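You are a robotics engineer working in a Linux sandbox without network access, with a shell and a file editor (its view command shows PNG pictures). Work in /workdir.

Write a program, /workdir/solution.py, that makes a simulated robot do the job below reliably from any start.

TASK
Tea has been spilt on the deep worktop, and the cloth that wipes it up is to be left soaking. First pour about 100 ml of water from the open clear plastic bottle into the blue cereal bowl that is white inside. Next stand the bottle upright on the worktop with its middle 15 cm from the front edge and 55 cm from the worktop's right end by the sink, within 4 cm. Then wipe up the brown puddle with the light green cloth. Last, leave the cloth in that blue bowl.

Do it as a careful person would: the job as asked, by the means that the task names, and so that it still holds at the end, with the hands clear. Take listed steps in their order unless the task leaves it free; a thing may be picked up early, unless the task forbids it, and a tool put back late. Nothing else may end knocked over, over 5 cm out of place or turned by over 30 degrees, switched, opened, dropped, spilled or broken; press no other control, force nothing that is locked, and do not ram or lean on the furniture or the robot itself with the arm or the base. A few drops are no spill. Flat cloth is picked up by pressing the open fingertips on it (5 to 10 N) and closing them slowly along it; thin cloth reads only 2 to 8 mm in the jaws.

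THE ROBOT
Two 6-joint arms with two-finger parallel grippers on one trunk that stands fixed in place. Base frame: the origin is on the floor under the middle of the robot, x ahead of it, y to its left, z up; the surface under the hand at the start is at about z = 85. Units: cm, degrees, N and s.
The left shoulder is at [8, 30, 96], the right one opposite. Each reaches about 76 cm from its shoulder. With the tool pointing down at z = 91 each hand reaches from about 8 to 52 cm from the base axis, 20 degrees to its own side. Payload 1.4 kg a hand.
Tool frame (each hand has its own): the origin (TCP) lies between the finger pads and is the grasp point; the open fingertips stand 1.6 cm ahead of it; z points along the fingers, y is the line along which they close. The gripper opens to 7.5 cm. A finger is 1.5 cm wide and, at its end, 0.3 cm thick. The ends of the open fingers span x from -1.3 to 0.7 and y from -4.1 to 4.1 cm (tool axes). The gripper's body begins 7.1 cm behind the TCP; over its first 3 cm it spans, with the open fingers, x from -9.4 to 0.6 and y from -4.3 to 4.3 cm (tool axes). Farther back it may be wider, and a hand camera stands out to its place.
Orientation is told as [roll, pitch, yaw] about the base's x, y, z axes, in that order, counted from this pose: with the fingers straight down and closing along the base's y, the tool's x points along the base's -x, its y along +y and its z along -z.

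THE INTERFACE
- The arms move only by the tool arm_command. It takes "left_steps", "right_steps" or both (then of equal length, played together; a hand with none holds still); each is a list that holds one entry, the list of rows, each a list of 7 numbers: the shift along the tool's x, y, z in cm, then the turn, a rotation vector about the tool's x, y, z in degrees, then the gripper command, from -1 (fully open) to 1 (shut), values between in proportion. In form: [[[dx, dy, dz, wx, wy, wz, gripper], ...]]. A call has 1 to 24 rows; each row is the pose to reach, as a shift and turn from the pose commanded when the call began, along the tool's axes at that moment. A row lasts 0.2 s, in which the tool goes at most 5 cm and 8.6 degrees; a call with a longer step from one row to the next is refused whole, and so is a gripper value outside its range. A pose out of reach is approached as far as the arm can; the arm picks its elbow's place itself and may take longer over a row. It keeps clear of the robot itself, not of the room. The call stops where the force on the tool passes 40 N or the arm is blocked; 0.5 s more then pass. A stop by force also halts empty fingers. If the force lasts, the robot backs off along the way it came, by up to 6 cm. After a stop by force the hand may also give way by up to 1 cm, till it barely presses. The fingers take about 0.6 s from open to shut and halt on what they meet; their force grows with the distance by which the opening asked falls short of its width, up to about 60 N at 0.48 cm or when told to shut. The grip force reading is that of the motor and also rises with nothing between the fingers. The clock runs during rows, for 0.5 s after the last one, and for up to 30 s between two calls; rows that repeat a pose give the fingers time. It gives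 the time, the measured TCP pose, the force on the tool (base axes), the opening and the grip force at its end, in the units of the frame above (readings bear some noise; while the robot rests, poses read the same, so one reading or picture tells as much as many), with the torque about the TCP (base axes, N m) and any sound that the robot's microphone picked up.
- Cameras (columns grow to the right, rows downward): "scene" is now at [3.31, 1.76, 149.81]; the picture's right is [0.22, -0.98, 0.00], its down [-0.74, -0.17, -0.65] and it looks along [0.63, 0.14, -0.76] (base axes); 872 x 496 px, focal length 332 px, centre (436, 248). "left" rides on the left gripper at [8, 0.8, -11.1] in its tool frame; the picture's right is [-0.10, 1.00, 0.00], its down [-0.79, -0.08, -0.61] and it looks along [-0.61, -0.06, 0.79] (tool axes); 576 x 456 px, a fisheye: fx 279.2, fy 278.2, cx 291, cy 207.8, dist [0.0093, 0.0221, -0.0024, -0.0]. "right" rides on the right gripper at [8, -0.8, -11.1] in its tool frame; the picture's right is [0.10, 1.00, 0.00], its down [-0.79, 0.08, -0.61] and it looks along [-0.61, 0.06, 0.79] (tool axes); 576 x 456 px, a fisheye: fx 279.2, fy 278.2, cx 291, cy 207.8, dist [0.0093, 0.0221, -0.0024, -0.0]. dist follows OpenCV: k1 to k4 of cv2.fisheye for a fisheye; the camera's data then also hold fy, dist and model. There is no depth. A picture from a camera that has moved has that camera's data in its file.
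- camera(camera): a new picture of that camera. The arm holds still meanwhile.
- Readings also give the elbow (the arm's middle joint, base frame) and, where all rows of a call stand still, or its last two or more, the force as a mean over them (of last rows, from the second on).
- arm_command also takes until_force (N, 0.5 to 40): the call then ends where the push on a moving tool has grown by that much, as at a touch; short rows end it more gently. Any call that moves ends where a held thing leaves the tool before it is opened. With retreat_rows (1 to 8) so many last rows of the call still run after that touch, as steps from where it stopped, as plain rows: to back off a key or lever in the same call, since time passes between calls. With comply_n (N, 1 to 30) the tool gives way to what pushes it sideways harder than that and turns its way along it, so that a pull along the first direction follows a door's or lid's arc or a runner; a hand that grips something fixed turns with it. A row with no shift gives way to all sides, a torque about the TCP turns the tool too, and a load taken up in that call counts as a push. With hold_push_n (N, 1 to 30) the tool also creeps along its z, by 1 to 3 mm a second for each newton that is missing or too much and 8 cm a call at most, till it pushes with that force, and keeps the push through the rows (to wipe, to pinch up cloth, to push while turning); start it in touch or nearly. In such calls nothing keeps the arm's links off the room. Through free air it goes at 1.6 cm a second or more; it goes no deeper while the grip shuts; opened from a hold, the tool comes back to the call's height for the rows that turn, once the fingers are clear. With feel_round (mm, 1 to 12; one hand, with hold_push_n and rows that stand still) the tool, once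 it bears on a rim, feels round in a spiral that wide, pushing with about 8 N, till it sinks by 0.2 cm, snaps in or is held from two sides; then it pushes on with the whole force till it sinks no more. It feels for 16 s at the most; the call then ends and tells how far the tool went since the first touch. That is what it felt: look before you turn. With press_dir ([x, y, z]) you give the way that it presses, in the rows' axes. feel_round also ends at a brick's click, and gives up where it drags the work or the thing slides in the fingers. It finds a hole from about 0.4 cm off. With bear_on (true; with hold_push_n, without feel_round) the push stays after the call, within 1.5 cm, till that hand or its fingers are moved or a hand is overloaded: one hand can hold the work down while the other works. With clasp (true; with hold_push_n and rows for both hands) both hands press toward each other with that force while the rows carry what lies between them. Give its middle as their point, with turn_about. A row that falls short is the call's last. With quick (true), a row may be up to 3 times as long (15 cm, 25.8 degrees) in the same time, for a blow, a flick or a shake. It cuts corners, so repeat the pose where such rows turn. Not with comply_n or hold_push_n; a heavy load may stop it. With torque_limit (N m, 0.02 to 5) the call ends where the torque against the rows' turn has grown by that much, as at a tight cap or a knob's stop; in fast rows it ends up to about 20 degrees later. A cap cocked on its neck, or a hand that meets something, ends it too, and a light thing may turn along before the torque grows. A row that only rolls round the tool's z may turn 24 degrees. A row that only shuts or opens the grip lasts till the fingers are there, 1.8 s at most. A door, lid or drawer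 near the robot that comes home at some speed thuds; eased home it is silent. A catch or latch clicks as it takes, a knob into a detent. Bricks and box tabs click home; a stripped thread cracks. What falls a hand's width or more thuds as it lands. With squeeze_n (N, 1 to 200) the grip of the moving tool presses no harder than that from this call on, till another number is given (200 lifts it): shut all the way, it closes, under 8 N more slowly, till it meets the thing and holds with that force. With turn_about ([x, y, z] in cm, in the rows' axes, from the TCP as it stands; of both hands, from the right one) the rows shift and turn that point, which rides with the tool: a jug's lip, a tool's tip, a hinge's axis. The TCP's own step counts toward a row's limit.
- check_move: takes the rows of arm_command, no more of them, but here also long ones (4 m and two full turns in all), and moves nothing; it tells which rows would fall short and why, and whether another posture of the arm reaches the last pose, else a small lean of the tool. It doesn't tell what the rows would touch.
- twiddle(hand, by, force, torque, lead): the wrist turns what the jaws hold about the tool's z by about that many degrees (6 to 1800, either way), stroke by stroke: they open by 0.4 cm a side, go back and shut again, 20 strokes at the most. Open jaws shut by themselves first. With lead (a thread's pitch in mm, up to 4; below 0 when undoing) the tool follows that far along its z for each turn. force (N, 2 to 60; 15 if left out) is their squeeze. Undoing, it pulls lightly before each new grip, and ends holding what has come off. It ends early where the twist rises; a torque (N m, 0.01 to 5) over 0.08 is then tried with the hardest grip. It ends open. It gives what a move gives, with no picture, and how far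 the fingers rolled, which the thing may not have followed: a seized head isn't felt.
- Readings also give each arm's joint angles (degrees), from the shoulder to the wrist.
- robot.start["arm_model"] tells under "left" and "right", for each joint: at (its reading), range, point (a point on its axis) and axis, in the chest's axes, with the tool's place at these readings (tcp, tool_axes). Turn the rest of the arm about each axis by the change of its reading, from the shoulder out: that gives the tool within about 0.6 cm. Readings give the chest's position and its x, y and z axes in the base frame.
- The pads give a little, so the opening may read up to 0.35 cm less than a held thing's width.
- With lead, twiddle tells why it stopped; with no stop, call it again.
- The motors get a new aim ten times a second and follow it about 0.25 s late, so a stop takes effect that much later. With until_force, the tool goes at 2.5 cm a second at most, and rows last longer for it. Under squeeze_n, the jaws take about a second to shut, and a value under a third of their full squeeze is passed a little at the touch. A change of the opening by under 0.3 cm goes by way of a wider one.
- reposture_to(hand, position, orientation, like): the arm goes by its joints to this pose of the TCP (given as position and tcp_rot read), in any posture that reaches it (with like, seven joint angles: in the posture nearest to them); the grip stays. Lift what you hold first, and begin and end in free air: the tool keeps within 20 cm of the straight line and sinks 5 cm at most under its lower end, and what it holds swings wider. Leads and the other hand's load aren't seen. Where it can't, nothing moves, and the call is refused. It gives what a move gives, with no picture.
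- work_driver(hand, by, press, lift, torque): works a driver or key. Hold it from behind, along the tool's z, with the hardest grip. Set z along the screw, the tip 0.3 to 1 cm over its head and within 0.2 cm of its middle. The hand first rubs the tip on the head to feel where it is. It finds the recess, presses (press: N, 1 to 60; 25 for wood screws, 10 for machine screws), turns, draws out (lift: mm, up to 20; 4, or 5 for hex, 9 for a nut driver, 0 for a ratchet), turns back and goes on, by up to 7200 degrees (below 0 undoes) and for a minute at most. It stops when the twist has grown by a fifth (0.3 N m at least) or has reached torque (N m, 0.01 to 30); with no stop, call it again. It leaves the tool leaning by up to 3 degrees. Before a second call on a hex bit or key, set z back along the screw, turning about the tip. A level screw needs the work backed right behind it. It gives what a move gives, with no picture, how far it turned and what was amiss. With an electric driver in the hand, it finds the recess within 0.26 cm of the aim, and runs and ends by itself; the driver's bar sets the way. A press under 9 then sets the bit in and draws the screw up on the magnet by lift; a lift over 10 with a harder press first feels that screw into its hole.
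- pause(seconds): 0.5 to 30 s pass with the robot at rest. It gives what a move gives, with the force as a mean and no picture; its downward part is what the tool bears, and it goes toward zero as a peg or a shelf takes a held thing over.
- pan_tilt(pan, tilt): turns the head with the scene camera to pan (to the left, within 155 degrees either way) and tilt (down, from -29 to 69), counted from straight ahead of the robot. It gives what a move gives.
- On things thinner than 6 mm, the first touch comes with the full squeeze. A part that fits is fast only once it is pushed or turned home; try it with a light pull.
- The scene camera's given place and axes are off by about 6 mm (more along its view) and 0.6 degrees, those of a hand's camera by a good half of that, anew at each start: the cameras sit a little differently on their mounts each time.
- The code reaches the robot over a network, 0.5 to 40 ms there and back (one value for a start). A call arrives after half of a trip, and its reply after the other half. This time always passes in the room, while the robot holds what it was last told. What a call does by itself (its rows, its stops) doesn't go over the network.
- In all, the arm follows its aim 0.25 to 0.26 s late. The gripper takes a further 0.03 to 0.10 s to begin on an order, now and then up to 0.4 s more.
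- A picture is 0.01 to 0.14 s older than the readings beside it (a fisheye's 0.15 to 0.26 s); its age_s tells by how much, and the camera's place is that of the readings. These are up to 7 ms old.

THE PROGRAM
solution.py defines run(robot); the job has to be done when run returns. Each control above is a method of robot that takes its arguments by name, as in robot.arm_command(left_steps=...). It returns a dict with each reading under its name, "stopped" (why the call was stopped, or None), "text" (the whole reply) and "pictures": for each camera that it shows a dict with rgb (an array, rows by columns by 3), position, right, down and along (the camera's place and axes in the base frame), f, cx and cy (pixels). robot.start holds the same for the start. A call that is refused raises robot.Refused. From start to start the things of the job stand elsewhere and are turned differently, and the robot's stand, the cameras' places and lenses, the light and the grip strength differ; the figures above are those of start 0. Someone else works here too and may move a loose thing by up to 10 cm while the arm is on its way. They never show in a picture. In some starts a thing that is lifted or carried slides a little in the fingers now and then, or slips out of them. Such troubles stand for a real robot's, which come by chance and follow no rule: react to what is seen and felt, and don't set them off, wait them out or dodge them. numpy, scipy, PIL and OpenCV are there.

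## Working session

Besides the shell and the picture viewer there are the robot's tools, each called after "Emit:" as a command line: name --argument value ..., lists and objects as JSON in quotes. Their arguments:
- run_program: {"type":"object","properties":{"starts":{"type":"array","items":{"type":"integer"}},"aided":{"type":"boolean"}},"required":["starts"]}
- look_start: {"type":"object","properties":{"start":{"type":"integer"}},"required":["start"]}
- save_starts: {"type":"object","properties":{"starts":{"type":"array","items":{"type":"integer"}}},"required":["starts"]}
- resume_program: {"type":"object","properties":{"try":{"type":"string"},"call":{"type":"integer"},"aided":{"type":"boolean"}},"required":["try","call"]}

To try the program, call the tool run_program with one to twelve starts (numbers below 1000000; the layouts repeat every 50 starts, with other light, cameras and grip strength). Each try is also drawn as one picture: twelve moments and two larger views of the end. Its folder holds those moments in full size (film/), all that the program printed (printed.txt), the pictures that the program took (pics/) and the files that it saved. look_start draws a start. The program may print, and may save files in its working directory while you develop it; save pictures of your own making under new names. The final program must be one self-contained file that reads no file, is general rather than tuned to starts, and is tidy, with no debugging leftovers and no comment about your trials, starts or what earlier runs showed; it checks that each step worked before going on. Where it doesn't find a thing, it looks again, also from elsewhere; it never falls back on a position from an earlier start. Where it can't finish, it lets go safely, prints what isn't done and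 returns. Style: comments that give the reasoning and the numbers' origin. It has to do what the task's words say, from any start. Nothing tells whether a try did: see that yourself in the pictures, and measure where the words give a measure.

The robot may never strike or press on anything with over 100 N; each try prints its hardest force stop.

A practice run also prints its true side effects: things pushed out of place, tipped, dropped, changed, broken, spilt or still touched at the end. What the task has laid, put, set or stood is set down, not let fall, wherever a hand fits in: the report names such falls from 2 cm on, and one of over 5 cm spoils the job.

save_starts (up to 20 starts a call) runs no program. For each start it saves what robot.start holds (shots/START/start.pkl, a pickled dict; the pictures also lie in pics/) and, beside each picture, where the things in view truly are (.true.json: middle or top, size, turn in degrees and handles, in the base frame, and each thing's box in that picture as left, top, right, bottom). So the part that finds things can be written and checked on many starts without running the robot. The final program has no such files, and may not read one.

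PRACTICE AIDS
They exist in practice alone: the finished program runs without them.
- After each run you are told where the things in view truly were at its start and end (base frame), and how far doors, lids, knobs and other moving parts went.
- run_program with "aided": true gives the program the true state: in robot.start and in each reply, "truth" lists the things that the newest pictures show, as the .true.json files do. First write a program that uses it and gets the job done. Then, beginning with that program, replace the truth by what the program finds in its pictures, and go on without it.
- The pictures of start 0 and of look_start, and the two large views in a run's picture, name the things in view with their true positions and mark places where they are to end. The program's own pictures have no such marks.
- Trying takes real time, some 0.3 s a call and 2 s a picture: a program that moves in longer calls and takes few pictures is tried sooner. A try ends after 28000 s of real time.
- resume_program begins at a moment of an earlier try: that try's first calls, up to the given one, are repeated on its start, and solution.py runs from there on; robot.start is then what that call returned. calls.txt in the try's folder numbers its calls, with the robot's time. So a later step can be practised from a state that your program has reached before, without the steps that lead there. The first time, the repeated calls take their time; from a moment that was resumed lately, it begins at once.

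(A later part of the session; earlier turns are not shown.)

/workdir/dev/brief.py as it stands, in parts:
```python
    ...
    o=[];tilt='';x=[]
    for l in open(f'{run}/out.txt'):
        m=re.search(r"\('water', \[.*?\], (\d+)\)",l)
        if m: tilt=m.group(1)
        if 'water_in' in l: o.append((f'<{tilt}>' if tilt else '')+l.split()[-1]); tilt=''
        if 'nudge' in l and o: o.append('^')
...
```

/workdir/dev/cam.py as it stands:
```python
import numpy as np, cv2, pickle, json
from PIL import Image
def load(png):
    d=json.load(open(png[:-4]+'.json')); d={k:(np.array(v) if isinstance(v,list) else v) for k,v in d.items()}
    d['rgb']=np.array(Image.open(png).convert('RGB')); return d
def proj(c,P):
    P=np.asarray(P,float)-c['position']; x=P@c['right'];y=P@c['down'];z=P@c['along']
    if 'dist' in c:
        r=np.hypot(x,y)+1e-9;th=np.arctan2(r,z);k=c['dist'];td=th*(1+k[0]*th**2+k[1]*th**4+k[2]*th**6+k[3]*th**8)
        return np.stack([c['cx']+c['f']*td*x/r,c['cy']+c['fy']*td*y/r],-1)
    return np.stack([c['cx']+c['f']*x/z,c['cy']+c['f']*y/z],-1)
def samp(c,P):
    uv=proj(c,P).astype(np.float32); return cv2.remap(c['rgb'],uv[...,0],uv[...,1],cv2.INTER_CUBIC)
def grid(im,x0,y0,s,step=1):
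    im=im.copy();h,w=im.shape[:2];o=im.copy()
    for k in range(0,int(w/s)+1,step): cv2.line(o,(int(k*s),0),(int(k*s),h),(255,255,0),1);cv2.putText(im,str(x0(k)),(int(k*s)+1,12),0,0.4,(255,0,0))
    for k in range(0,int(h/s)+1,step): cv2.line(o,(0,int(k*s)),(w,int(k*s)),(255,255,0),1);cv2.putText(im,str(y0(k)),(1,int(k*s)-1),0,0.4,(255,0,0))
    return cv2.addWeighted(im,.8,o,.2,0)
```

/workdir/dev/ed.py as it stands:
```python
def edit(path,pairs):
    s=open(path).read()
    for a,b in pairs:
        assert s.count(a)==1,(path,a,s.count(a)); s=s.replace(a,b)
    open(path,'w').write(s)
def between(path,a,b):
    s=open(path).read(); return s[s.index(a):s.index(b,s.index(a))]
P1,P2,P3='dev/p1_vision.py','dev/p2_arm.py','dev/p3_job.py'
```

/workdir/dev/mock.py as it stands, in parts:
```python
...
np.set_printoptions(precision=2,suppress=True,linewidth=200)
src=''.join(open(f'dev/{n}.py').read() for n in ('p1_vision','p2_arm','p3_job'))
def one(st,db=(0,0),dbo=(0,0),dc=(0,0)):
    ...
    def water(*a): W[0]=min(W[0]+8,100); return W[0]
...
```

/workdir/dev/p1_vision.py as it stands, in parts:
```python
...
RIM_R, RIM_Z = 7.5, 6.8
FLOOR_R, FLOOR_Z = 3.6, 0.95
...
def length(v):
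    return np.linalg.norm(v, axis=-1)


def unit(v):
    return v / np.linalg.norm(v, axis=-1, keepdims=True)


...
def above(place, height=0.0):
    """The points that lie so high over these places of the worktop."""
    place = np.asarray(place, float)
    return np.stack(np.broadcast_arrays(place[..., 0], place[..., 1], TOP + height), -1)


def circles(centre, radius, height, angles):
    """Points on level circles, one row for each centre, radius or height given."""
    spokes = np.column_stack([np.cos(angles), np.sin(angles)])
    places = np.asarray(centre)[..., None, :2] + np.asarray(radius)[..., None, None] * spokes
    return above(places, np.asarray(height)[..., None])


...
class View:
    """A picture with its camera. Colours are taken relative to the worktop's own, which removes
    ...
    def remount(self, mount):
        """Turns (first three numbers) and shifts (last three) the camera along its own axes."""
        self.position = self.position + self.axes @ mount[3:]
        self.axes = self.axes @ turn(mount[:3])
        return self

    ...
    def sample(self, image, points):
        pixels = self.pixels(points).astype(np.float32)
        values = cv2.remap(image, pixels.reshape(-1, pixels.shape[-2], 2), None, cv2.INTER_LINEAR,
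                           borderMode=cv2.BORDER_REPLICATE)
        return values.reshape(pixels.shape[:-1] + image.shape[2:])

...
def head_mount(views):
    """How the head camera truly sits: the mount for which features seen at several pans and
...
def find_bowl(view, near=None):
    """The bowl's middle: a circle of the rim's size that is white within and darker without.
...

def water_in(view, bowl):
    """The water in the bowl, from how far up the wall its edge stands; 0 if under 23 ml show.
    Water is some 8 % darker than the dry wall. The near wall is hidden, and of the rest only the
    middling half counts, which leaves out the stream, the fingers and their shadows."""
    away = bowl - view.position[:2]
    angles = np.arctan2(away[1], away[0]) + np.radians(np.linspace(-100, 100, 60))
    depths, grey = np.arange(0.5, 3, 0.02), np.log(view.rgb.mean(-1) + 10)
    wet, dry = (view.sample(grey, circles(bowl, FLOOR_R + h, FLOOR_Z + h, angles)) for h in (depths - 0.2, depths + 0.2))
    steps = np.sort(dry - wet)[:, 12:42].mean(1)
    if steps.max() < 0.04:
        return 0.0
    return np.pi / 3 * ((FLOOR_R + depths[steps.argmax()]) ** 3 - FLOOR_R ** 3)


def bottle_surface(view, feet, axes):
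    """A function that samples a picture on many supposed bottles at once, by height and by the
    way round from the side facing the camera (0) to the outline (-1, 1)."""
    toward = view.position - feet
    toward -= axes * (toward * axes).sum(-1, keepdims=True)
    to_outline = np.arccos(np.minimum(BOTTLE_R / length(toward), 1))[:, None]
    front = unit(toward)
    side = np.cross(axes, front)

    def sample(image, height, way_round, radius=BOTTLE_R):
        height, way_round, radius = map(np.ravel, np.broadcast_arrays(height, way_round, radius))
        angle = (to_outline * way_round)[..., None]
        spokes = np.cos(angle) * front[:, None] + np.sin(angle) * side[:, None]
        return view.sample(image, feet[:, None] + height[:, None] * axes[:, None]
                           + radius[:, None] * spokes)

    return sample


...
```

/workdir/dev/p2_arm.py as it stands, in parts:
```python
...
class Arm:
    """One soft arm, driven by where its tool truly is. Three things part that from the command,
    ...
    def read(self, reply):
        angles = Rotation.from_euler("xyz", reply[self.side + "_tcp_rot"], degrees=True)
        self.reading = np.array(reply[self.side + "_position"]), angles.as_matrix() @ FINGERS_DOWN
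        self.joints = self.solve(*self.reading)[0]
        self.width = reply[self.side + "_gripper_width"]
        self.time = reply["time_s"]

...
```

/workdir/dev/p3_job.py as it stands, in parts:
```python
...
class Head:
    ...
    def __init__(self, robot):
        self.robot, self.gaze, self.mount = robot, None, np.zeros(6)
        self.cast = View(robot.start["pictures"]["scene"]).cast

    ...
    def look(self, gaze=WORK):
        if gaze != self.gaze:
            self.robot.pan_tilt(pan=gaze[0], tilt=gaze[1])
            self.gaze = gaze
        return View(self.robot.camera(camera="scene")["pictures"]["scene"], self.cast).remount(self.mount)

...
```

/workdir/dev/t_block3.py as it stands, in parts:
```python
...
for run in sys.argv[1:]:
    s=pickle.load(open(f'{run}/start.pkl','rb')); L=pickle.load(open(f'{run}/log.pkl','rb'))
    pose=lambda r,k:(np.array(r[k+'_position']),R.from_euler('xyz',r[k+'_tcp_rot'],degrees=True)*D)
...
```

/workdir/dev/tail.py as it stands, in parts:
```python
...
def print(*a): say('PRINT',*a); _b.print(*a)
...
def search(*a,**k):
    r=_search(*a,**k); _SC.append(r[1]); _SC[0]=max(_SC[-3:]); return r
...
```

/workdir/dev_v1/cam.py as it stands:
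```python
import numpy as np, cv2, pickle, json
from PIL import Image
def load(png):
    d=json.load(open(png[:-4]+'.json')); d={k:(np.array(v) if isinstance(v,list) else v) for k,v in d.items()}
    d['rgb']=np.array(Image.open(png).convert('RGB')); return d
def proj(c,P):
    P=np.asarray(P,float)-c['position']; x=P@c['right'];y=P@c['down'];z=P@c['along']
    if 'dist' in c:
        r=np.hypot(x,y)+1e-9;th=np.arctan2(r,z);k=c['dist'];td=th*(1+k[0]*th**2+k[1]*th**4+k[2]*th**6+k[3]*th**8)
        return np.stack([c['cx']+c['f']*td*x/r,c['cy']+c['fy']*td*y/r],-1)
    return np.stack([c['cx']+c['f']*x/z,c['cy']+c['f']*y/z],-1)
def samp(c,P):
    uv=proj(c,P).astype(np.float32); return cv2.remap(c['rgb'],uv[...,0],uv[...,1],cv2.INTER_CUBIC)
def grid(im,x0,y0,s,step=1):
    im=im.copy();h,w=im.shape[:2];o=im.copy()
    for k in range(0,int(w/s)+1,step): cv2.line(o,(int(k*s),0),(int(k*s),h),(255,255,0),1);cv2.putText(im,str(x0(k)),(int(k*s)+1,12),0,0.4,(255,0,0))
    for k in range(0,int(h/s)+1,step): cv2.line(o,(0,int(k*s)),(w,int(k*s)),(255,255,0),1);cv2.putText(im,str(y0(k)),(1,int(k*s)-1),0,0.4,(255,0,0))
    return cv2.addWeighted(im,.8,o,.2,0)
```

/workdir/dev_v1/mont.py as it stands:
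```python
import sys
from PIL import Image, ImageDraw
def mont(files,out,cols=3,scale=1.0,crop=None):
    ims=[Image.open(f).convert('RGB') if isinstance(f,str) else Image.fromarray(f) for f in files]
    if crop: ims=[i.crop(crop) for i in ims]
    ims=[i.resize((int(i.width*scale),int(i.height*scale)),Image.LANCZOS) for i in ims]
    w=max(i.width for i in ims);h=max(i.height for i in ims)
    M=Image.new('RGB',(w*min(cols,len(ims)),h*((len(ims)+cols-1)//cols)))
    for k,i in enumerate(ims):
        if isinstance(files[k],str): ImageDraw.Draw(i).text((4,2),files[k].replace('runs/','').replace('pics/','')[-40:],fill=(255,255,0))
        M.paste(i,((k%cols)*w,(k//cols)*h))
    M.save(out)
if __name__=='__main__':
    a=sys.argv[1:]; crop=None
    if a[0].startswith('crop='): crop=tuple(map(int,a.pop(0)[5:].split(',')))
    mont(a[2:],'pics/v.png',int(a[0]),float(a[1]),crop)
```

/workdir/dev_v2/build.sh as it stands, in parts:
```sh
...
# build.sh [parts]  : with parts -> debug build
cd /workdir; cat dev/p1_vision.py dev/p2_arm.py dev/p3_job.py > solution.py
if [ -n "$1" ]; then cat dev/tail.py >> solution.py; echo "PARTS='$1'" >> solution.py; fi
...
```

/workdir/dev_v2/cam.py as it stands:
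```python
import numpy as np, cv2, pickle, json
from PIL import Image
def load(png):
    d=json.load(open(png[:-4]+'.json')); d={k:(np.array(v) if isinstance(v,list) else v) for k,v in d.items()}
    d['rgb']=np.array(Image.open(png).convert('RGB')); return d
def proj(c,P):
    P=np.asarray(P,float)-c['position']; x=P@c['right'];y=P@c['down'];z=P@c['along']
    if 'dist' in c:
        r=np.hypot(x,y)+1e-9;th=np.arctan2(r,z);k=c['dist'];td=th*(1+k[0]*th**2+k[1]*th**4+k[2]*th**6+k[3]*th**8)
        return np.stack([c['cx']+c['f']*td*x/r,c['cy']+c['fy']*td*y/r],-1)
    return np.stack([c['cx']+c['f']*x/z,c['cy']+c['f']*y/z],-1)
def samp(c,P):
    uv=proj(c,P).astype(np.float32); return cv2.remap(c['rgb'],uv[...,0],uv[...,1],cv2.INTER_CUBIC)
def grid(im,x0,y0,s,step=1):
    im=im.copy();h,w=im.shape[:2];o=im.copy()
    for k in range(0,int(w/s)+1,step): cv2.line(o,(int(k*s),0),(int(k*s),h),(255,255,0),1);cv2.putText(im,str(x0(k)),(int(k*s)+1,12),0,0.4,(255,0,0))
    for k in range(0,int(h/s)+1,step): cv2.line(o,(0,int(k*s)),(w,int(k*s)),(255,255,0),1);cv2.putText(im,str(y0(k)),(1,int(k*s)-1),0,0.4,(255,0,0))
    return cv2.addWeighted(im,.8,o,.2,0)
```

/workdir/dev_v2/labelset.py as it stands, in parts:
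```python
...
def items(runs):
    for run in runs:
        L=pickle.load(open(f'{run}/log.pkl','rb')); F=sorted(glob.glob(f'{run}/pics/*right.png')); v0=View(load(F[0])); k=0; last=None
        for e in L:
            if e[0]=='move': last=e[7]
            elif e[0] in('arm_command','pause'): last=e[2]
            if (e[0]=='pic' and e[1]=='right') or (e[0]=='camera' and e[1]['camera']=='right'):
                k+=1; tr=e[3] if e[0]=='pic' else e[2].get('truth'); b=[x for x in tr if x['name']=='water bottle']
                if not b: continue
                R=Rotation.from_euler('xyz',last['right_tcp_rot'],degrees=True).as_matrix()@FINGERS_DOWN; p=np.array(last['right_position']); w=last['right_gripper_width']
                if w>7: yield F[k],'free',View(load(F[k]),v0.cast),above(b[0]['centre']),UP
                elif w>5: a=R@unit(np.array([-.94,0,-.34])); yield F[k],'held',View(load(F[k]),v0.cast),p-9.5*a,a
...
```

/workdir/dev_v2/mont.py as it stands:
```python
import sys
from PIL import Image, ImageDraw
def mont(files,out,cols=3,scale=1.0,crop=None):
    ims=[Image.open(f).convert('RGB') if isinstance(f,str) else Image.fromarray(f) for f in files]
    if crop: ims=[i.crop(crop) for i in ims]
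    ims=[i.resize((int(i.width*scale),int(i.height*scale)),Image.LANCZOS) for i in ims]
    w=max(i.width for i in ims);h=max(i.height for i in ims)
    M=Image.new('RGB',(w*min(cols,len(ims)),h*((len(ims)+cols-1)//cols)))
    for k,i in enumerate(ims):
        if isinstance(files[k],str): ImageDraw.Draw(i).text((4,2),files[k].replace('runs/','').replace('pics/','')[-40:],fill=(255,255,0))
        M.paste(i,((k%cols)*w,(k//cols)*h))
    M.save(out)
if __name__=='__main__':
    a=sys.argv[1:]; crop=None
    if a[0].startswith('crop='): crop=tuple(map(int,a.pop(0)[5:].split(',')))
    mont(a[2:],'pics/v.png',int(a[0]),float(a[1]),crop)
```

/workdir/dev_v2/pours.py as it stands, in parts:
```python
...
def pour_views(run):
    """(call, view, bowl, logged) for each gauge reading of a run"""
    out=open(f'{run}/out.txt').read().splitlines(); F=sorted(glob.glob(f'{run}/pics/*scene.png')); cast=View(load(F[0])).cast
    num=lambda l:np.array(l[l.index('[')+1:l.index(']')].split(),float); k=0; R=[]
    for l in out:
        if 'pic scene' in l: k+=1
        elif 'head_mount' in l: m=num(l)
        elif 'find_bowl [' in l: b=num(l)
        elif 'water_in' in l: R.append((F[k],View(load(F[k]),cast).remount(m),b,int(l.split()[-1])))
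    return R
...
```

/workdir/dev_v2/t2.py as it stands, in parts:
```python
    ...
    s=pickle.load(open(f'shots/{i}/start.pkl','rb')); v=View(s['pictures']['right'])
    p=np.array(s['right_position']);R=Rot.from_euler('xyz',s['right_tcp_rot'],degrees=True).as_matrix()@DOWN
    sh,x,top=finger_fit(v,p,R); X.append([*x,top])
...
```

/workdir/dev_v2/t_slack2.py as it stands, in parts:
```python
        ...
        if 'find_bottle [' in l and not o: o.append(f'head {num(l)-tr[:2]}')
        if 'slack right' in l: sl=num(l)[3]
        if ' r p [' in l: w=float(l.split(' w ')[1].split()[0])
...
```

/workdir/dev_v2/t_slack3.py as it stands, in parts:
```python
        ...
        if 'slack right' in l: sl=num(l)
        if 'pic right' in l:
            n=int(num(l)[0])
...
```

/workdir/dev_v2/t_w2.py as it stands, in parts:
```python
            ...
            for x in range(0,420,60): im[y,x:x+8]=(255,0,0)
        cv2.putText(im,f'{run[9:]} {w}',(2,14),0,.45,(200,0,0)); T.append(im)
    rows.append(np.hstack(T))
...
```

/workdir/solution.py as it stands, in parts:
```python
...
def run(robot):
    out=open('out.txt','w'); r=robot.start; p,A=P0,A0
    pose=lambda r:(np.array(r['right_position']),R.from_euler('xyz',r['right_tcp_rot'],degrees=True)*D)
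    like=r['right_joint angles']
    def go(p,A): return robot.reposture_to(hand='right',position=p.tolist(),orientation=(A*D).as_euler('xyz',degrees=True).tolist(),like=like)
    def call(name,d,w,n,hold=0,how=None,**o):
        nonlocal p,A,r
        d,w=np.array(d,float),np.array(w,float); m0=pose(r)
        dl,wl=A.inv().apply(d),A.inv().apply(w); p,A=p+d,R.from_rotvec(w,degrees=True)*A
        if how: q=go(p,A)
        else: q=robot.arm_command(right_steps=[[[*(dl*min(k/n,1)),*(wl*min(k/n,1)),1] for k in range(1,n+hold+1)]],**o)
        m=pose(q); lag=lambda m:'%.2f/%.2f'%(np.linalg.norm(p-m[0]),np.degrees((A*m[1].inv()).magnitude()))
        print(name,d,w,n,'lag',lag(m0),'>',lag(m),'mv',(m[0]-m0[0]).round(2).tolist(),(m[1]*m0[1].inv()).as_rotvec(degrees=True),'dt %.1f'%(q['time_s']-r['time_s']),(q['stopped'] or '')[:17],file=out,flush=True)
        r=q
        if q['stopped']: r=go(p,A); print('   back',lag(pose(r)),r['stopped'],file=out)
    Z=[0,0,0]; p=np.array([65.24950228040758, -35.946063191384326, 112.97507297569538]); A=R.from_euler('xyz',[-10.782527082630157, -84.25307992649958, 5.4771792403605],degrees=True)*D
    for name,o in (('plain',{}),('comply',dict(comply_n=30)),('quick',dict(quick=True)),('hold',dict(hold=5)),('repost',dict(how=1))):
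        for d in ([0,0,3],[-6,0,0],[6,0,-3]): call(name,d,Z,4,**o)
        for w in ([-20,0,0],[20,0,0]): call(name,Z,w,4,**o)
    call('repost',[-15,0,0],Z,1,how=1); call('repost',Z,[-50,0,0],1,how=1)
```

Emit:
resume_program --try "014_start10" --call 39

```text
start 10: the program ran to its end; ended at 83 s after 33 calls; force stops 0; side effects: water bottle tipped; water bottle is still touched; picture: runs/015_start10/film.png
truly, at the start (base frame, cm): water bottle middle [65.2, -35.1, 95.6], turned -151.0 degrees; cereal bowl middle [54.8, -8.9, 88.4], turned -86.0 degrees; deep worktop top [70.0, -6.0, 85.0], turned -90.0 degrees; light green cloth middle [62.8, 9.9, 86.2], its own corners [[66.5, 17.6, 85.4], [70.4, 11.4, 85.3], [66.4, 14.2, 86.7], [68.8, 16.0, 85.3]], 31% lying open; lid middle [38.0, -15.0, 85.6], turned -90.0 degrees; top left drawer middle [53.1, 44.0, 68.3], slid to 0.0 (shut 0.0, open 42.0); mug middle [62.5, -47.5, 89.7], turned 110.0 degrees; bin handle middle [68.6, 33.0, 94.6], turned to -0.0 degrees (shut 0.0, open 147.0); bin pedal middle [70.3, 33.0, 87.1], turned to -0.0 degrees (shut 0.0, open 7.0); top right drawer middle [53.1, -8.0, 68.3], slid to 0.0 (shut 0.0, open 42.0); bin liner middle [75.9, 32.8, 102.0]; teaspoon middle [63.5, -58.5, 85.7], turned -5.0 degrees; kitchen scale tare button middle [75.9, -44.0, 86.9], slid to -0.0 (shut 0.0, open 0.2); pedal bin middle [78.5, 33.0, 98.6], turned -90.0 degrees; milk jug middle [73.5, -52.5, 90.0], turned 10.0 degrees; soap dispenser middle [79.0, -17.5, 91.8], turned 0.0 degrees
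truly, at the end (base frame, cm): water bottle middle [51.0, -35.9, 106.4], turned -149.0 degrees; cereal bowl middle [54.8, -8.9, 88.4], turned -86.0 degrees; deep worktop top [70.0, -6.0, 85.0], turned -90.0 degrees; light green cloth middle [62.8, 9.9, 86.2], its own corners [[66.5, 17.6, 85.4], [70.4, 11.4, 85.3], [66.4, 14.2, 86.7], [68.8, 16.0, 85.3]], 31% lying open; mug middle [62.5, -47.5, 89.7], turned 110.0 degrees; milk jug middle [73.5, -52.5, 90.0], turned 10.0 degrees; kitchen scale tare button middle [75.9, -44.0, 86.9], slid to -0.0 (shut 0.0, open 0.2); lid middle [38.0, -15.0, 85.6], turned -90.0 degrees; soap dispenser pump middle [78.0, -17.5, 100.8], slid to -0.0 (shut 0.0, open 1.3); teaspoon middle [63.5, -58.5, 85.7], turned -5.0 degrees; top left drawer middle [53.1, 44.0, 68.3], slid to 0.0 (shut 0.0, open 42.0); bin handle middle [68.6, 33.0, 94.6], turned to -0.0 degrees (shut 0.0, open 147.0); soap dispenser middle [79.0, -17.5, 91.8], turned 0.0 degrees; spray bottle middle [63.5, 63.5, 98.5], turned -110.0 degrees; kitchen scale middle [84.5, -38.5, 85.9], turned -90.0 degrees; bin pedal middle [70.3, 33.0, 87.1], turned to -0.0 degrees (shut 0.0, open 7.0)
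truly, parts that move: top left drawer slides from 0 (shut) to 420 (open) mm: 0 at the start, 0 to 0 on the way, 0 at the end; bin handle turns from 0 (shut) to 147 (open) degrees: -0 at the start, -0 to -0 on the way, -0 at the end; bin pedal turns from 0 (shut) to 7 (open) degrees: -0 at the start, -0 to -0 on the way, -0 at the end; top right drawer slides from 0 (shut) to 420 (open) mm: 0 at the start, 0 to 0 on the way, 0 at the end; kitchen scale tare button slides from 0 (shut) to 2 (open) mm: -0 at the start, -0 to -0 on the way, -0 at the end; soap dispenser pump slides from 0 (shut) to 13 (open) mm: -0 at the start, -0 to -0 on the way, -0 at the end; kettle switch turns from 0 (shut) to 14 (open) degrees: 0 at the start, 0 to 0 on the way, 0 at the end; kettle lid turns from 0 (shut) to 82 (open) degrees: -0 at the start, -0 to -0 on the way, -0 at the end
```

```bash
cd /workdir && sed 's/\[0\. 0\. 0\.\]//; s/  */ /g' runs/015_start10/out.txt; tail -3 runs/015_start10/printed.txt
```

```text
plain [0. 0. 3.] 4 lag 10.10/10.93 > 8.88/14.43 mv [-0.44, 0.1, 1.26] [ 0.4 3.5 -0. ] dt 1.8 stopped in row 4 
 back 6.83/10.63 None
plain [-6. 0. 0.] 4 lag 8.91/10.63 > 5.22/9.03 mv [-5.83, 0.02, 1.61] [-0.1 -1.6 -0.2] dt 1.3 
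plain [ 6. 0. -3.] 4 lag 6.50/9.03 > 5.12/8.63 mv [5.1, -0.35, -2.8] [-0. -0.4 0.2] dt 1.3 
plain [-20. 0. 0.] 4 lag 5.12/22.65 > 7.86/14.09 mv [-0.39, 0.16, -2.72] [-18.5 5.2 3.8] dt 1.8 stopped in row 4 
 back 5.74/9.21 None
plain [20. 0. 0.] 4 lag 5.74/20.97 > 5.05/7.90 mv [0.0, 0.17, 0.7] [19.2 -1.2 -3. ] dt 1.3 
comply [0. 0. 3.] 4 lag 8.03/7.90 > 4.81/7.59 mv [0.16, 0.0, 3.22] [-0.1 -0.3 -0.1] dt 1.3 
comply [-6. 0. 0.] 4 lag 7.38/7.59 > 4.97/8.71 mv [-5.74, 0.03, -0.17] [0.3 1.1 0.1] dt 1.3 
comply [ 6. 0. -3.] 4 lag 6.44/8.71 > 4.91/8.31 mv [5.25, -0.28, -2.86] [-0.1 -0.4 0.1] dt 1.4 
comply [-20. 0. 0.] 4 lag 4.91/22.27 > 4.34/7.63 mv [0.4, 0.09, 0.51] [-19.2 -0.9 2.8] dt 1.3 
comply [20. 0. 0.] 4 lag 4.34/20.14 > 4.54/7.39 mv [-0.19, 0.24, -0.17] [18.9 -0.1 -2.8] dt 1.3 
quick [0. 0. 3.] 4 lag 7.52/7.39 > 4.76/7.29 mv [0.1, -0.06, 2.76] [-0. -0.1 -0.1] dt 1.3 
quick [-6. 0. 0.] 4 lag 7.20/7.29 > 5.00/8.61 mv [-5.65, -0.07, -0.27] [ 0.3 1.3 -0. ] dt 1.3 
quick [ 6. 0. -3.] 4 lag 6.53/8.61 > 5.03/8.20 mv [5.24, -0.19, -2.94] [-0.1 -0.4 0.1] dt 1.4 
quick [-20. 0. 0.] 4 lag 5.03/22.14 > 7.57/14.08 mv [-0.42, 0.12, -2.5] [-18.2 5.7 3.7] dt 1.8 stopped in row 4 
 back 5.35/8.86 None
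quick [20. 0. 0.] 4 lag 5.35/20.50 > 8.24/13.91 mv [-0.96, 0.31, -2.78] [19. 5.1 -4.2] dt 1.9 stopped in row 4 
 back 6.20/9.81 None
hold [0. 0. 3.] 4 lag 9.18/9.81 > 8.48/13.92 mv [-0.35, 0.02, 0.74] [ 0.4 4.1 -0. ] dt 2.8 stopped in row 9 
 back 6.70/10.41 None
hold [-6. 0. 0.] 4 lag 8.76/10.41 > 5.15/9.33 mv [-5.97, -0.21, 1.54] [ 0.1 -1.1 -0.2] dt 2.4 
hold [ 6. 0. -3.] 4 lag 6.67/9.33 > 5.18/8.62 mv [5.35, -0.18, -2.94] [-0.1 -0.7 0.2] dt 2.3 
hold [-20. 0. 0.] 4 lag 5.18/22.55 > 7.69/13.84 mv [-0.35, 0.11, -2.49] [-18.6 5.1 3.9] dt 2.8 stopped in row 9 
 back 5.70/9.29 None
hold [20. 0. 0.] 4 lag 5.70/20.71 > 5.17/8.18 mv [0.0, 0.28, 0.54] [18.7 -1. -3. ] dt 2.3 
repost [0. 0. 3.] 4 lag 8.16/8.18 > 4.78/7.68 mv [0.17, -0.05, 3.37] [-0. -0.5 0. ] dt 0.8 
repost [-6. 0. 0.] 4 lag 7.39/7.68 > 5.06/8.90 mv [-5.83, -0.14, -0.29] [ 0.3 1.2 -0.1] dt 0.9 
repost [ 6. 0. -3.] 4 lag 6.52/8.90 > 4.92/8.09 mv [5.33, -0.34, -2.78] [-0.1 -0.8 0.1] dt 0.9 
repost [-20. 0. 0.] 4 lag 4.92/21.99 > 4.11/7.64 mv [0.43, 0.25, 0.75] [-19.2 -0.5 2.8] dt 0.8 
repost [20. 0. 0.] 4 lag 4.11/20.34 > 4.86/7.79 mv [-0.34, 0.31, -0.7] [19.1 0.3 -2.6] dt 0.8 
repost [-15. 0. 0.] 1 lag 15.02/7.79 > 4.52/8.74 mv [-14.91, -0.09, 0.32] [ 0.6 0.9 -0.4] dt 1.1 
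repost [-50. 0. 0.] 1 lag 4.52/51.76 > 3.67/7.12 mv [0.36, -0.25, 0.81] [-49.3 -1.7 7.3] dt 1.1 
```

```bash
cd /workdir && python3 - <<'E'
s=open('solution.py').read()
s=s[:s.index("    for name,o in")]+'''    o=dict(comply_n=30)
    for k in range(3): call('comply',[0,0,1],Z,2,**o)
    for k in range(2):
        for w in ([-20,0,0],[20,0,0]): call('comply',Z,w,4,**o)
        call('comply',Z,[0,-3,0],2,**o); call('comply',Z,[-3,0,0],2,**o); call('plain',Z,[-3,-1,0],2); call('comply',Z,[-3,-1,0],2,**o); call('comply',[0,0,1],Z,2,**o)
        call('comply',Z,[9,5,0],3,**o)
'''
open('solution.py','w').write(s)
E
```

```text
(no output)
```

Emit:
resume_program --try "014_start10" --call 39

```text
start 10: the program ran to its end; ended at 79 s after 36 calls; force stops 0; side effects: water bottle is still touched; picture: runs/016_start10/film.png
truly, at the start (base frame, cm): water bottle middle [65.2, -35.1, 95.6], turned -151.0 degrees; cereal bowl middle [54.8, -8.9, 88.4], turned -86.0 degrees; deep worktop top [70.0, -6.0, 85.0], turned -90.0 degrees; light green cloth middle [62.8, 9.9, 86.2], its own corners [[66.5, 17.6, 85.4], [70.4, 11.4, 85.3], [66.4, 14.2, 86.7], [68.8, 16.0, 85.3]], 31% lying open; lid middle [38.0, -15.0, 85.6], turned -90.0 degrees; top left drawer middle [53.1, 44.0, 68.3], slid to 0.0 (shut 0.0, open 42.0); mug middle [62.5, -47.5, 89.7], turned 110.0 degrees; bin handle middle [68.6, 33.0, 94.6], turned to -0.0 degrees (shut 0.0, open 147.0); bin pedal middle [70.3, 33.0, 87.1], turned to -0.0 degrees (shut 0.0, open 7.0); top right drawer middle [53.1, -8.0, 68.3], slid to 0.0 (shut 0.0, open 42.0); bin liner middle [75.9, 32.8, 102.0]; teaspoon middle [63.5, -58.5, 85.7], turned -5.0 degrees; kitchen scale tare button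 middle [75.9, -44.0, 86.9], slid to -0.0 (shut 0.0, open 0.2); pedal bin middle [78.5, 33.0, 98.6], turned -90.0 degrees; milk jug middle [73.5, -52.5, 90.0], turned 10.0 degrees; soap dispenser middle [79.0, -17.5, 91.8], turned 0.0 degrees
truly, at the end (base frame, cm): water bottle middle [65.7, -35.7, 111.1], turned -151.0 degrees; cereal bowl middle [54.8, -8.9, 88.4], turned -86.0 degrees; deep worktop top [70.0, -6.0, 85.0], turned -90.0 degrees; light green cloth middle [62.8, 9.9, 86.2], its own corners [[66.5, 17.6, 85.4], [70.4, 11.4, 85.3], [66.4, 14.2, 86.7], [68.8, 16.0, 85.3]], 31% lying open; soap dispenser pump middle [78.0, -17.5, 100.8], slid to -0.0 (shut 0.0, open 1.3); mug middle [62.5, -47.5, 89.7], turned 110.0 degrees; kitchen scale tare button middle [75.9, -44.0, 86.9], slid to -0.0 (shut 0.0, open 0.2); milk jug middle [73.5, -52.5, 90.0], turned 10.0 degrees; soap dispenser middle [79.0, -17.5, 91.8], turned 0.0 degrees; kitchen scale middle [84.5, -38.5, 85.9], turned -90.0 degrees; teaspoon middle [63.5, -58.5, 85.7], turned -5.0 degrees; top left drawer middle [53.1, 44.0, 68.3], slid to 0.0 (shut 0.0, open 42.0); bin handle middle [68.6, 33.0, 94.6], turned to -0.0 degrees (shut 0.0, open 147.0); kettle lid middle [86.4, -65.3, 106.5], turned to -0.0 degrees (shut 0.0, open 82.0); kettle switch middle [75.4, -64.0, 88.8], turned to 0.0 degrees (shut 0.0, open 14.0); spray bottle middle [63.5, 63.5, 98.5], turned -110.0 degrees
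truly, parts that move: top left drawer slides from 0 (shut) to 420 (open) mm: 0 at the start, 0 to 0 on the way, 0 at the end; bin handle turns from 0 (shut) to 147 (open) degrees: -0 at the start, -0 to -0 on the way, -0 at the end; bin pedal turns from 0 (shut) to 7 (open) degrees: -0 at the start, -0 to -0 on the way, -0 at the end; top right drawer slides from 0 (shut) to 420 (open) mm: 0 at the start, 0 to 0 on the way, 0 at the end; kitchen scale tare button slides from 0 (shut) to 2 (open) mm: -0 at the start, -0 to -0 on the way, -0 at the end; soap dispenser pump slides from 0 (shut) to 13 (open) mm: -0 at the start, -0 to -0 on the way, -0 at the end; kettle lid turns from 0 (shut) to 82 (open) degrees: -0 at the start, -0 to -0 on the way, -0 at the end; hand vacuum power button slides from 0 (shut) to 2 (open) mm: -0 at the start, -0 to -0 on the way, -0 at the end
```

```bash
cd /workdir && sed 's/\[0\. 0\. 0\.\]//; s/  */ /g' runs/016_start10/out.txt; tail -3 runs/016_start10/printed.txt
```

```text
comply [0. 0. 1.] 2 lag 8.10/10.93 > 9.16/14.53 mv [-0.51, 0.09, -1.01] [ 0.4 3.6 -0. ] dt 1.4 stopped in row 2 
 back 7.11/10.53 None
comply [0. 0. 1.] 2 lag 8.11/10.53 > 9.21/14.74 mv [-0.54, 0.06, -1.06] [ 0.4 4.2 -0. ] dt 1.4 stopped in row 2 
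 back 7.02/10.53 None
comply [0. 0. 1.] 2 lag 8.02/10.53 > 9.23/14.53 mv [-0.51, 0.06, -1.18] [ 0.4 4. -0.1] dt 1.5 stopped in row 2 
 back 7.22/10.93 None
comply [-20. 0. 0.] 4 lag 7.22/23.71 > 9.02/15.30 mv [-0.58, -0.18, -1.77] [-18.5 4.1 4.6] dt 1.8 stopped in row 4 
 back 6.48/10.02 None
comply [20. 0. 0.] 4 lag 6.48/21.00 > 8.76/14.41 mv [-0.88, 0.28, -2.23] [19. 4.5 -4.2] dt 1.8 stopped in row 4 
 back 7.15/10.82 None
comply [ 0. -3. 0.] 2 lag 7.15/13.81 > 8.80/15.12 mv [-0.45, -0.04, -1.62] [ 0.4 1.3 -0.3] dt 1.4 stopped in row 2 
 back 6.35/10.01 None
comply [-3. 0. 0.] 2 lag 6.35/10.69 > 9.30/15.73 mv [-0.69, 0.05, -2.92] [-1.9 5.6 0.7] dt 1.4 stopped in row 2 
 back 6.39/10.03 None
plain [-3. -1. 0.] 2 lag 6.39/11.73 > 9.20/15.69 mv [-0.65, 0.03, -2.79] [-2. 4.6 0.6] dt 1.4 stopped in row 2 
 back 6.57/10.29 None
comply [-3. -1. 0.] 2 lag 6.57/12.02 > 9.68/16.00 mv [-0.61, -0.13, -3.09] [-2.1 4.6 0.5] dt 1.4 stopped in row 2 
 back 6.72/10.24 None
comply [0. 0. 1.] 2 lag 7.72/10.24 > 9.71/15.60 mv [-0.59, 0.04, -1.98] [ 0.6 5.3 -0. ] dt 1.4 stopped in row 2 
 back 7.46/11.39 None
comply [9. 5. 0.] 3 lag 7.46/9.87 > 4.96/7.89 mv [-0.35, 0.26, 2.51] [ 7.8 1.6 -1.2] dt 1.2 
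comply [-20. 0. 0.] 4 lag 4.96/21.73 > 8.61/14.95 mv [-0.46, -0.24, -3.62] [-17.6 6.7 4. ] dt 1.8 stopped in row 4 
 back 6.46/10.00 None
comply [20. 0. 0.] 4 lag 6.46/21.24 > 8.70/14.43 mv [-0.95, 0.2, -2.19] [19.4 4.5 -4.3] dt 1.8 stopped in row 4 
 back 6.73/10.21 None
comply [ 0. -3. 0.] 2 lag 6.73/13.21 > 8.91/15.33 mv [-0.55, 0.1, -2.16] [ 0.6 2.1 -0.1] dt 1.5 stopped in row 2 
 back 6.51/10.22 None
comply [-3. 0. 0.] 2 lag 6.51/10.85 > 9.35/15.82 mv [-0.71, 0.05, -2.82] [-1.4 5.5 0.6] dt 1.4 stopped in row 2 
 back 6.39/9.91 None
plain [-3. -1. 0.] 2 lag 6.39/11.67 > 9.13/15.66 mv [-0.67, -0.1, -2.72] [-2.1 4.7 0.5] dt 1.4 stopped in row 2 
 back 6.18/9.70 None
comply [-3. -1. 0.] 2 lag 6.18/11.47 > 9.60/16.41 mv [-0.66, -0.06, -3.41] [-2.1 5.6 0.4] dt 1.5 stopped in row 2 
 back 6.41/9.80 None
comply [0. 0. 1.] 2 lag 7.41/9.80 > 9.74/15.43 mv [-0.64, 0.0, -2.32] [ 0.7 5.6 -0.1] dt 1.4 stopped in row 2 
 back 7.47/11.10 None
comply [9. 5. 0.] 3 lag 7.47/9.62 > 4.43/7.13 mv [-0.4, 0.37, 3.06] [ 7.9 1.1 -1.1] dt 1.1 
```

```bash
cd /workdir && python3 - <<'E'
exec(open('dev/ed.py').read())
edit(P1,[('def water_in(view, bowl):','''def set_on_rim(view, bowl):
    """Shifts a hand camera, whose place is known to a centimetre or two, till it sees the rim
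    where that is. None if it does not show the rim."""
    angles = np.linspace(0, 2 * np.pi, 72, endpoint=False)

    def contrast(shifts, step):
        inner, outer = (view.sample(view.light, circles(bowl, RIM_R + d, RIM_Z, angles) - shifts[:, None])
                        for d in (-step, step))
        return np.tanh(inner - outer).mean(1)

    shift, _ = search(lambda rows: contrast(rows, 1.2), np.zeros(3), [1.2] * 3, 200, 3)
    shift, score = search(lambda rows: contrast(rows, 0.2), shift, [0.4] * 3, 200, 6)
    view.position = view.position + shift
    view.dbg = shift, score
    return view if score > 0.3 else None


def water_in(view, bowl):''')])
E
cat > dev/t_hand.py <<'E'
import pickle,sys,re,glob,numpy as np,time
sys.path.insert(0,'dev')
from cam import load
from mont import mont
np.set_printoptions(precision=1,suppress=True,linewidth=200)
exec(''.join(open(f'dev/{n}.py').read() for n in ('p1_vision','p2_arm')))
num=lambda l:np.array(l[l.index('[')+1:l.index(']')].replace(',',' ').split(),float)
def hand_views(run):
    s=pickle.load(open(f'{run}/start.pkl','rb')); L=pickle.load(open(f'{run}/log.pkl','rb')); F=sorted(glob.glob(f'{run}/pics/*right.png')); k=0
    class Rb:
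        start=s
        def camera(camera): return {'pictures':{'right':load(F[k])}}
    arm=Arm(Rb,'right'); arm.pause=lambda *a:0; done=0
    for l in open(f'{run}/out.txt'):
        if 'slack right' in l: arm.slack=num(l)
        if 'find_bowl [' in l: b=num(l)
        if 'pic ' in l:
            n=int(num(l)[0])
            for e in L[done:n]:
                if 'right_position' in e[2]: arm.read(e[2])
            done=n
        if 'pic right' in l or 'water_in' in l: k+=1
        if 'water_in' in l: yield F[k],arm.look(),b,int(l.split()[-1])
if __name__=='__main__':
    T=[]
    for run in sys.argv[1:]:
        o=[];R=list(hand_views(run))
        for f,v,b,w in R:
            set_on_rim(v,b); o.append(f'{w}>{water_in(v,b):.0f}')
        print(run[5:],R[-3][1].dbg,R[-1][1].dbg,*o)
        for f,v,b,w in (R[3],R[-10],R[-2],R[-1]):
            away=b-v.position[:2]; ang=np.arctan2(away[1],away[0])+np.radians(np.linspace(140,-140,420)); h=np.linspace(3.9,-0.5,160)
            im=v.sample(v.rgb,circles(b,FLOOR_R+h,FLOOR_Z+np.maximum(h,0),ang))*v.cast; im=np.clip((im/np.percentile(im,80)-0.5)*450,0,255).astype(np.uint8).copy()
            for ml in (50,100,150):
                d=np.cbrt(ml*3/np.pi+FLOOR_R**3)-FLOOR_R; y=int((3.9-d)/4.4*159)
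                for x in range(0,420,30): im[y,x:x+4]=(255,0,0)
            cv2.putText(im,f'{run[9:]} {w}',(2,150),0,.45,(255,255,0)); T.append(im)
    mont(T,'pics/v.png',4)
E
python3 dev/t_hand.py runs/014_start*
```

```text
014_start10 (array([ 3.3, -1.3,  1.8]), np.float32(0.1809841)) (array([ 0.1, -0.2,  0.2]), np.float32(0.54148394)) 0>0 0>0 0>0 0>0 0>0 0>0 0>0 0>0 0>0 0>0 0>0 0>0 23>0 27>0 33>0 32>0 43>0 54>0 63>0 66>0 64>0 80>0 93>0 93>90
014_start17 (array([0.4, 0. , 0. ]), np.float32(0.54310757)) (array([ 0.4, -0. , -0.1]), np.float32(0.36893308)) 0>0 0>0 0>0 0>0 0>0 0>0 0>0 0>0 0>0 0>0 0>0 0>23 0>23 0>31 0>52 0>61 0>67 0>76 0>92 0>0 0>105 0>114 0>127 0>145 0>155 0>162 0>173 0>191 206>40 0>29
014_start22 (array([ 4.7,  2.3, -0.6]), np.float32(0.2076235)) (array([ 0.9,  1.8, -0.8]), np.float32(0.36587703)) 0>0 0>0 0>0 0>0 0>0 0>0 0>0 0>0 0>0 0>0 0>0 0>0 0>0 23>0 42>0 45>0 49>24 63>0 64>0 68>23 74>27 73>0 79>0 84>0 84>0 85>0 98>0 111>80
014_start27 (array([4.5, 1.2, 0.1]), np.float32(0.18755357)) (array([ 0.1, -0. ,  0.1]), np.float32(0.5018384)) 0>23 0>52 0>68 0>47 0>48 0>33 0>28 0>23 0>23 0>23 0>23 23>48 36>42 40>0 49>23 60>23 70>0 74>23 77>23 82>23 84>23 84>30 85>0 85>0 85>0 87>28 100>97
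014_start28 (array([ 4.9,  3.8, -1.5]), np.float32(0.18831578)) (array([0.2, 0.1, 0.2]), np.float32(0.5301375)) 0>0 0>0 0>0 0>0 0>0 0>0 0>0 0>0 0>0 0>0 0>0 0>0 0>0 0>0 23>0 40>0 54>0 57>0 58>0 61>0 64>0 73>0 93>0 90>87
014_start30 (array([ 0.7, -0.1, -0.1]), np.float32(0.21348707)) (array([ 0.3,  0.6, -0.5]), np.float32(0.44745594)) 0>0 0>0 0>0 0>0 0>0 0>0 0>30 0>0 0>23 23>24 27>24 23>24 39>37 39>45 54>52 63>56 66>68 73>67 77>68 79>80 82>90 85>80 84>80 97>92 97>100
```

View /workdir/pics/v.png

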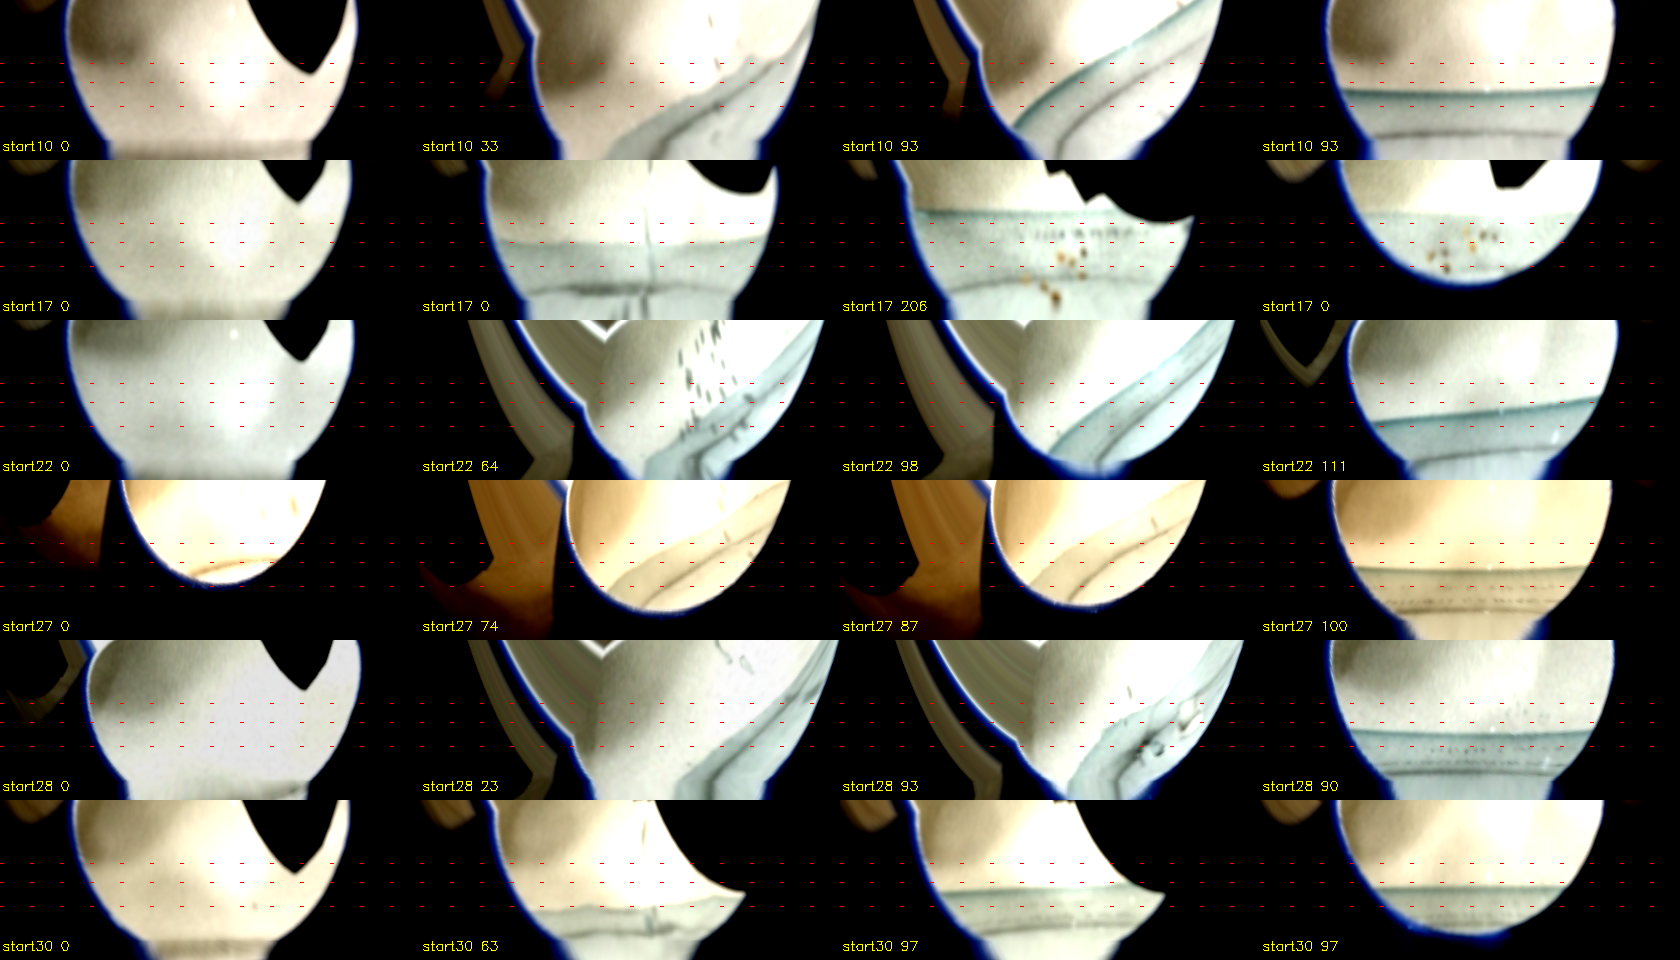

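```bash
cd /workdir && python3 - <<'E'
exec(open('dev/ed.py').read())
edit(P1,[(between(P1,'def set_on_rim','def bottle_surface'),'''def set_on_rim(view, bowl):
    """Shifts a hand camera, whose place is known to a centimetre, till it sees the rim where that is."""
    angles = np.linspace(0, 2 * np.pi, 72, endpoint=False)

    def contrast(shifts):
        inner, outer = (view.sample(view.light, circles(bowl, RIM_R + d, RIM_Z, angles) - shifts[:, None])
                        for d in (-0.3, 0.3))
        return np.clip(2 * (inner - outer), 0, 1).mean(1) - 0.03 * length(shifts) ** 2

    view.dbg = search(contrast, np.zeros(3), [0.7] * 3, 400)
    view.position = view.position + search(contrast, np.zeros(3), [0.7] * 3, 400)[0]
    return view


def far_wall(view, bowl, depths):
    """Points of the bowl's inner wall, a row for each depth of water. The flatter the view, the
    more of the way round is hidden behind the near rim."""
    away = unit(above(bowl) - view.position)
    angles = np.arctan2(away[1], away[0]) + 2 * np.arcsin(away[2]) * np.linspace(-1, 1, 60)
    return circles(bowl, FLOOR_R + depths, FLOOR_Z + depths, angles)


def glares(view, bowl):
    """Whether the white wall is overexposed in all three colours."""
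    colours = view.sample(view.rgb, far_wall(view, bowl, np.arange(1.0, 4))) * view.cast
    return np.median(colours.min(-1)) > 250


def water_in(view, bowl):
    """The water in the bowl, from how far up the wall its edge stands; 0 if under 23 ml show.
    Water is 5 to 25 % darker than the dry wall. Only the middling half of the way round counts,
    which leaves out the stream, the fingers and their shadows."""
    depths, grey = np.arange(0.5, 3, 0.02), np.log(view.rgb.mean(-1) + 10)
    wet, dry = (view.sample(grey, far_wall(view, bowl, depths + d)) for d in (-0.2, 0.2))
    steps = np.sort((dry - wet) * (dry - wet < 0.4))[:, 12:42].mean(1)
    if steps.max() < 0.04:
        return 0.0
    return np.pi / 3 * ((FLOOR_R + depths[steps.argmax()]) ** 3 - FLOOR_R ** 3)


''')])
E
python3 dev/t_hand.py runs/014_start* | sed 's/np.float..//g; s/array//g'; python3 - <<'E'
import sys;sys.path.insert(0,'dev')
from pours import *
for run in glob.glob('runs/014_start*')+['runs/010_start37']:
    R=pour_views(run); print(run,[int(np.median((v.sample(v.rgb, far_wall(v, b, np.arange(1.0, 4))) * v.cast).min(-1))) for f,v,b,w in R[::8]],[round(water_in(v,b))-w for f,v,b,w in R])
E
```

```text
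014_start10 (([ 0.2, -0.5,  0.5]), (0.4578531369073271)) (([0.3, 0.1, 0.2]), (0.9235039125660593)) 0>0 0>0 0>0 0>0 0>0 0>0 0>0 0>0 0>0 0>0 0>0 0>0 23>23 27>24 33>34 32>34 43>49 54>53 63>63 66>66 64>67 80>80 93>92 93>93
014_start17 (([0.4, 0.1, 0. ]), (0.8853721212277009)) (([ 0.5,  0. , -0.1]), (0.6380530349951096)) 0>0 0>0 0>0 0>0 0>0 0>0 0>0 0>0 0>0 0>0 0>0 0>23 0>32 0>33 0>52 0>64 0>73 0>80 0>93 0>97 0>107 0>120 0>131 0>147 0>158 0>162 0>175 0>194 206>206 0>191
014_start22 (([ 0.4, -0.2,  0.4]), (0.47347494803747325)) (([0.3, 0.2, 0.3]), (0.8744562725977904)) 0>0 0>0 0>0 0>0 0>0 0>0 0>0 0>0 0>0 0>0 0>0 0>0 0>23 23>23 42>31 45>47 49>40 63>58 64>61 68>61 74>66 73>74 79>71 84>76 84>79 85>80 98>93 111>104
014_start27 (([ 0.3, -0.5,  0.4]), (0.5095534125594298)) (([0.1, 0.2, 0.1]), (0.832406927873545)) 0>0 0>0 0>0 0>0 0>0 0>0 0>0 0>0 0>0 0>0 0>23 23>23 36>38 40>44 49>52 60>60 70>66 74>70 77>70 82>77 84>80 84>79 85>79 85>82 85>82 87>84 100>100
014_start28 (([ 0.4, -0. ,  0.3]), (0.4780883740932926)) (([0.4, 0.1, 0.2]), (0.9321322080114994)) 0>0 0>0 0>0 0>0 0>0 0>0 0>0 0>0 0>0 0>0 0>0 0>0 0>23 0>23 23>24 40>40 54>47 57>48 58>48 61>23 64>64 73>63 93>73 90>87
014_start30 (([ 0.6,  0.1, -0.2]), (0.36682350559299065)) (([ 0.2,  0.7, -0.6]), (0.7742996012792154)) 0>0 0>0 0>0 0>0 0>0 0>0 0>0 0>0 0>0 23>23 27>23 23>25 39>34 39>47 54>53 63>58 66>70 73>71 77>77 79>79 82>76 85>87 84>82 97>95 97>97
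runs/014_start22 [226, 225, 222, 218] [0, 0, 0, 0, 0, 0, 0, 0, 0, 0, 0, 0, 0, 0, 0, 0, 0, 0, 2, 0, 0, 0, 1, 0, 0, 0, 0, 0]
runs/014_start17 [254, 254, 254, 254] [0, 0, 0, 0, 0, 0, 0, 0, 0, 0, 0, 0, 0, 0, 0, 0, 0, 0, 0, 0, 0, 0, 0, 0, 0, 0, 0, 0, 0, 0]
runs/014_start27 [236, 238, 227, 228] [0, 0, 0, 0, 0, 0, 0, 0, 0, 0, 0, 0, 0, 2, 0, -2, 0, -1, 0, -2, 0, 0, -1, -1, 0, 0, 0]
runs/014_start10 [193, 192, 191] [0, 0, 0, 0, 0, 0, 0, 0, 0, 0, 0, 0, 0, 0, 1, 0, 0, 2, 0, 0, 0, 0, 0, 0]
runs/014_start28 [252, 252, 248] [0, 0, 0, 0, 0, 0, 0, 0, 0, 0, 0, 0, 0, 0, 0, 0, 0, -3, 0, -1, -3, -2, -1, 0]
runs/014_start30 [183, 184, 175, 172] [0, 0, 0, 0, 0, 0, 0, 0, 0, 0, 0, 0, -1, 1, 2, 0, 0, 0, 0, 0, 2, 0, 0, 0, 1]
runs/010_start37 [231, 224, 224, 218] [0, 0, 0, 0, 0, 0, 0, 1, -2, 5, -2, 5, -1, 1, 2, 1, 0, 2, 2, 1, 2, 2, 0, 0, 2]
```

```bash
cd /workdir && cat > dev/t_rest.py <<'E'
import sys;sys.path.insert(0,'dev')
from pours import *
for run in sys.argv[1:]:
    F=sorted(glob.glob(f'{run}/pics/*scene.png')); cast=View(load(F[0])).cast; m=head_mount([View(load(f),cast) for f in F[1:5]]); o=[]
    for f in F[-16:-3]:
        v=View(load(f),cast).remount(m); b=find_bowl(v); o.append('-' if b is None else round(water_in(v,b)))
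    print(run[5:],*o)
E
python3 dev/t_rest.py runs/014_start* runs/010_start{3,9,61}
```

```text
014_start10 82 95 95 84 82 82 82 82 82 82 82 82 82
014_start17 203 208 0 0 0 0 0 0 0 0 0 0 0
014_start22 88 100 111 100 98 100 98 100 98 100 98 98 100
014_start27 88 88 102 102 102 102 102 102 102 102 102 102 102
014_start28 73 93 92 92 92 92 92 92 92 92 92 92 92
014_start30 84 97 97 97 97 97 97 97 97 97 97 97 97
010_start3 85 95 104 104 102 102 102 102 102 102 102 102 102
010_start9 95 100 114 114 114 114 112 114 112 114 114 114 114
010_start61 100 100 100 100 100 100 100 100 102 100 102 100 100
```

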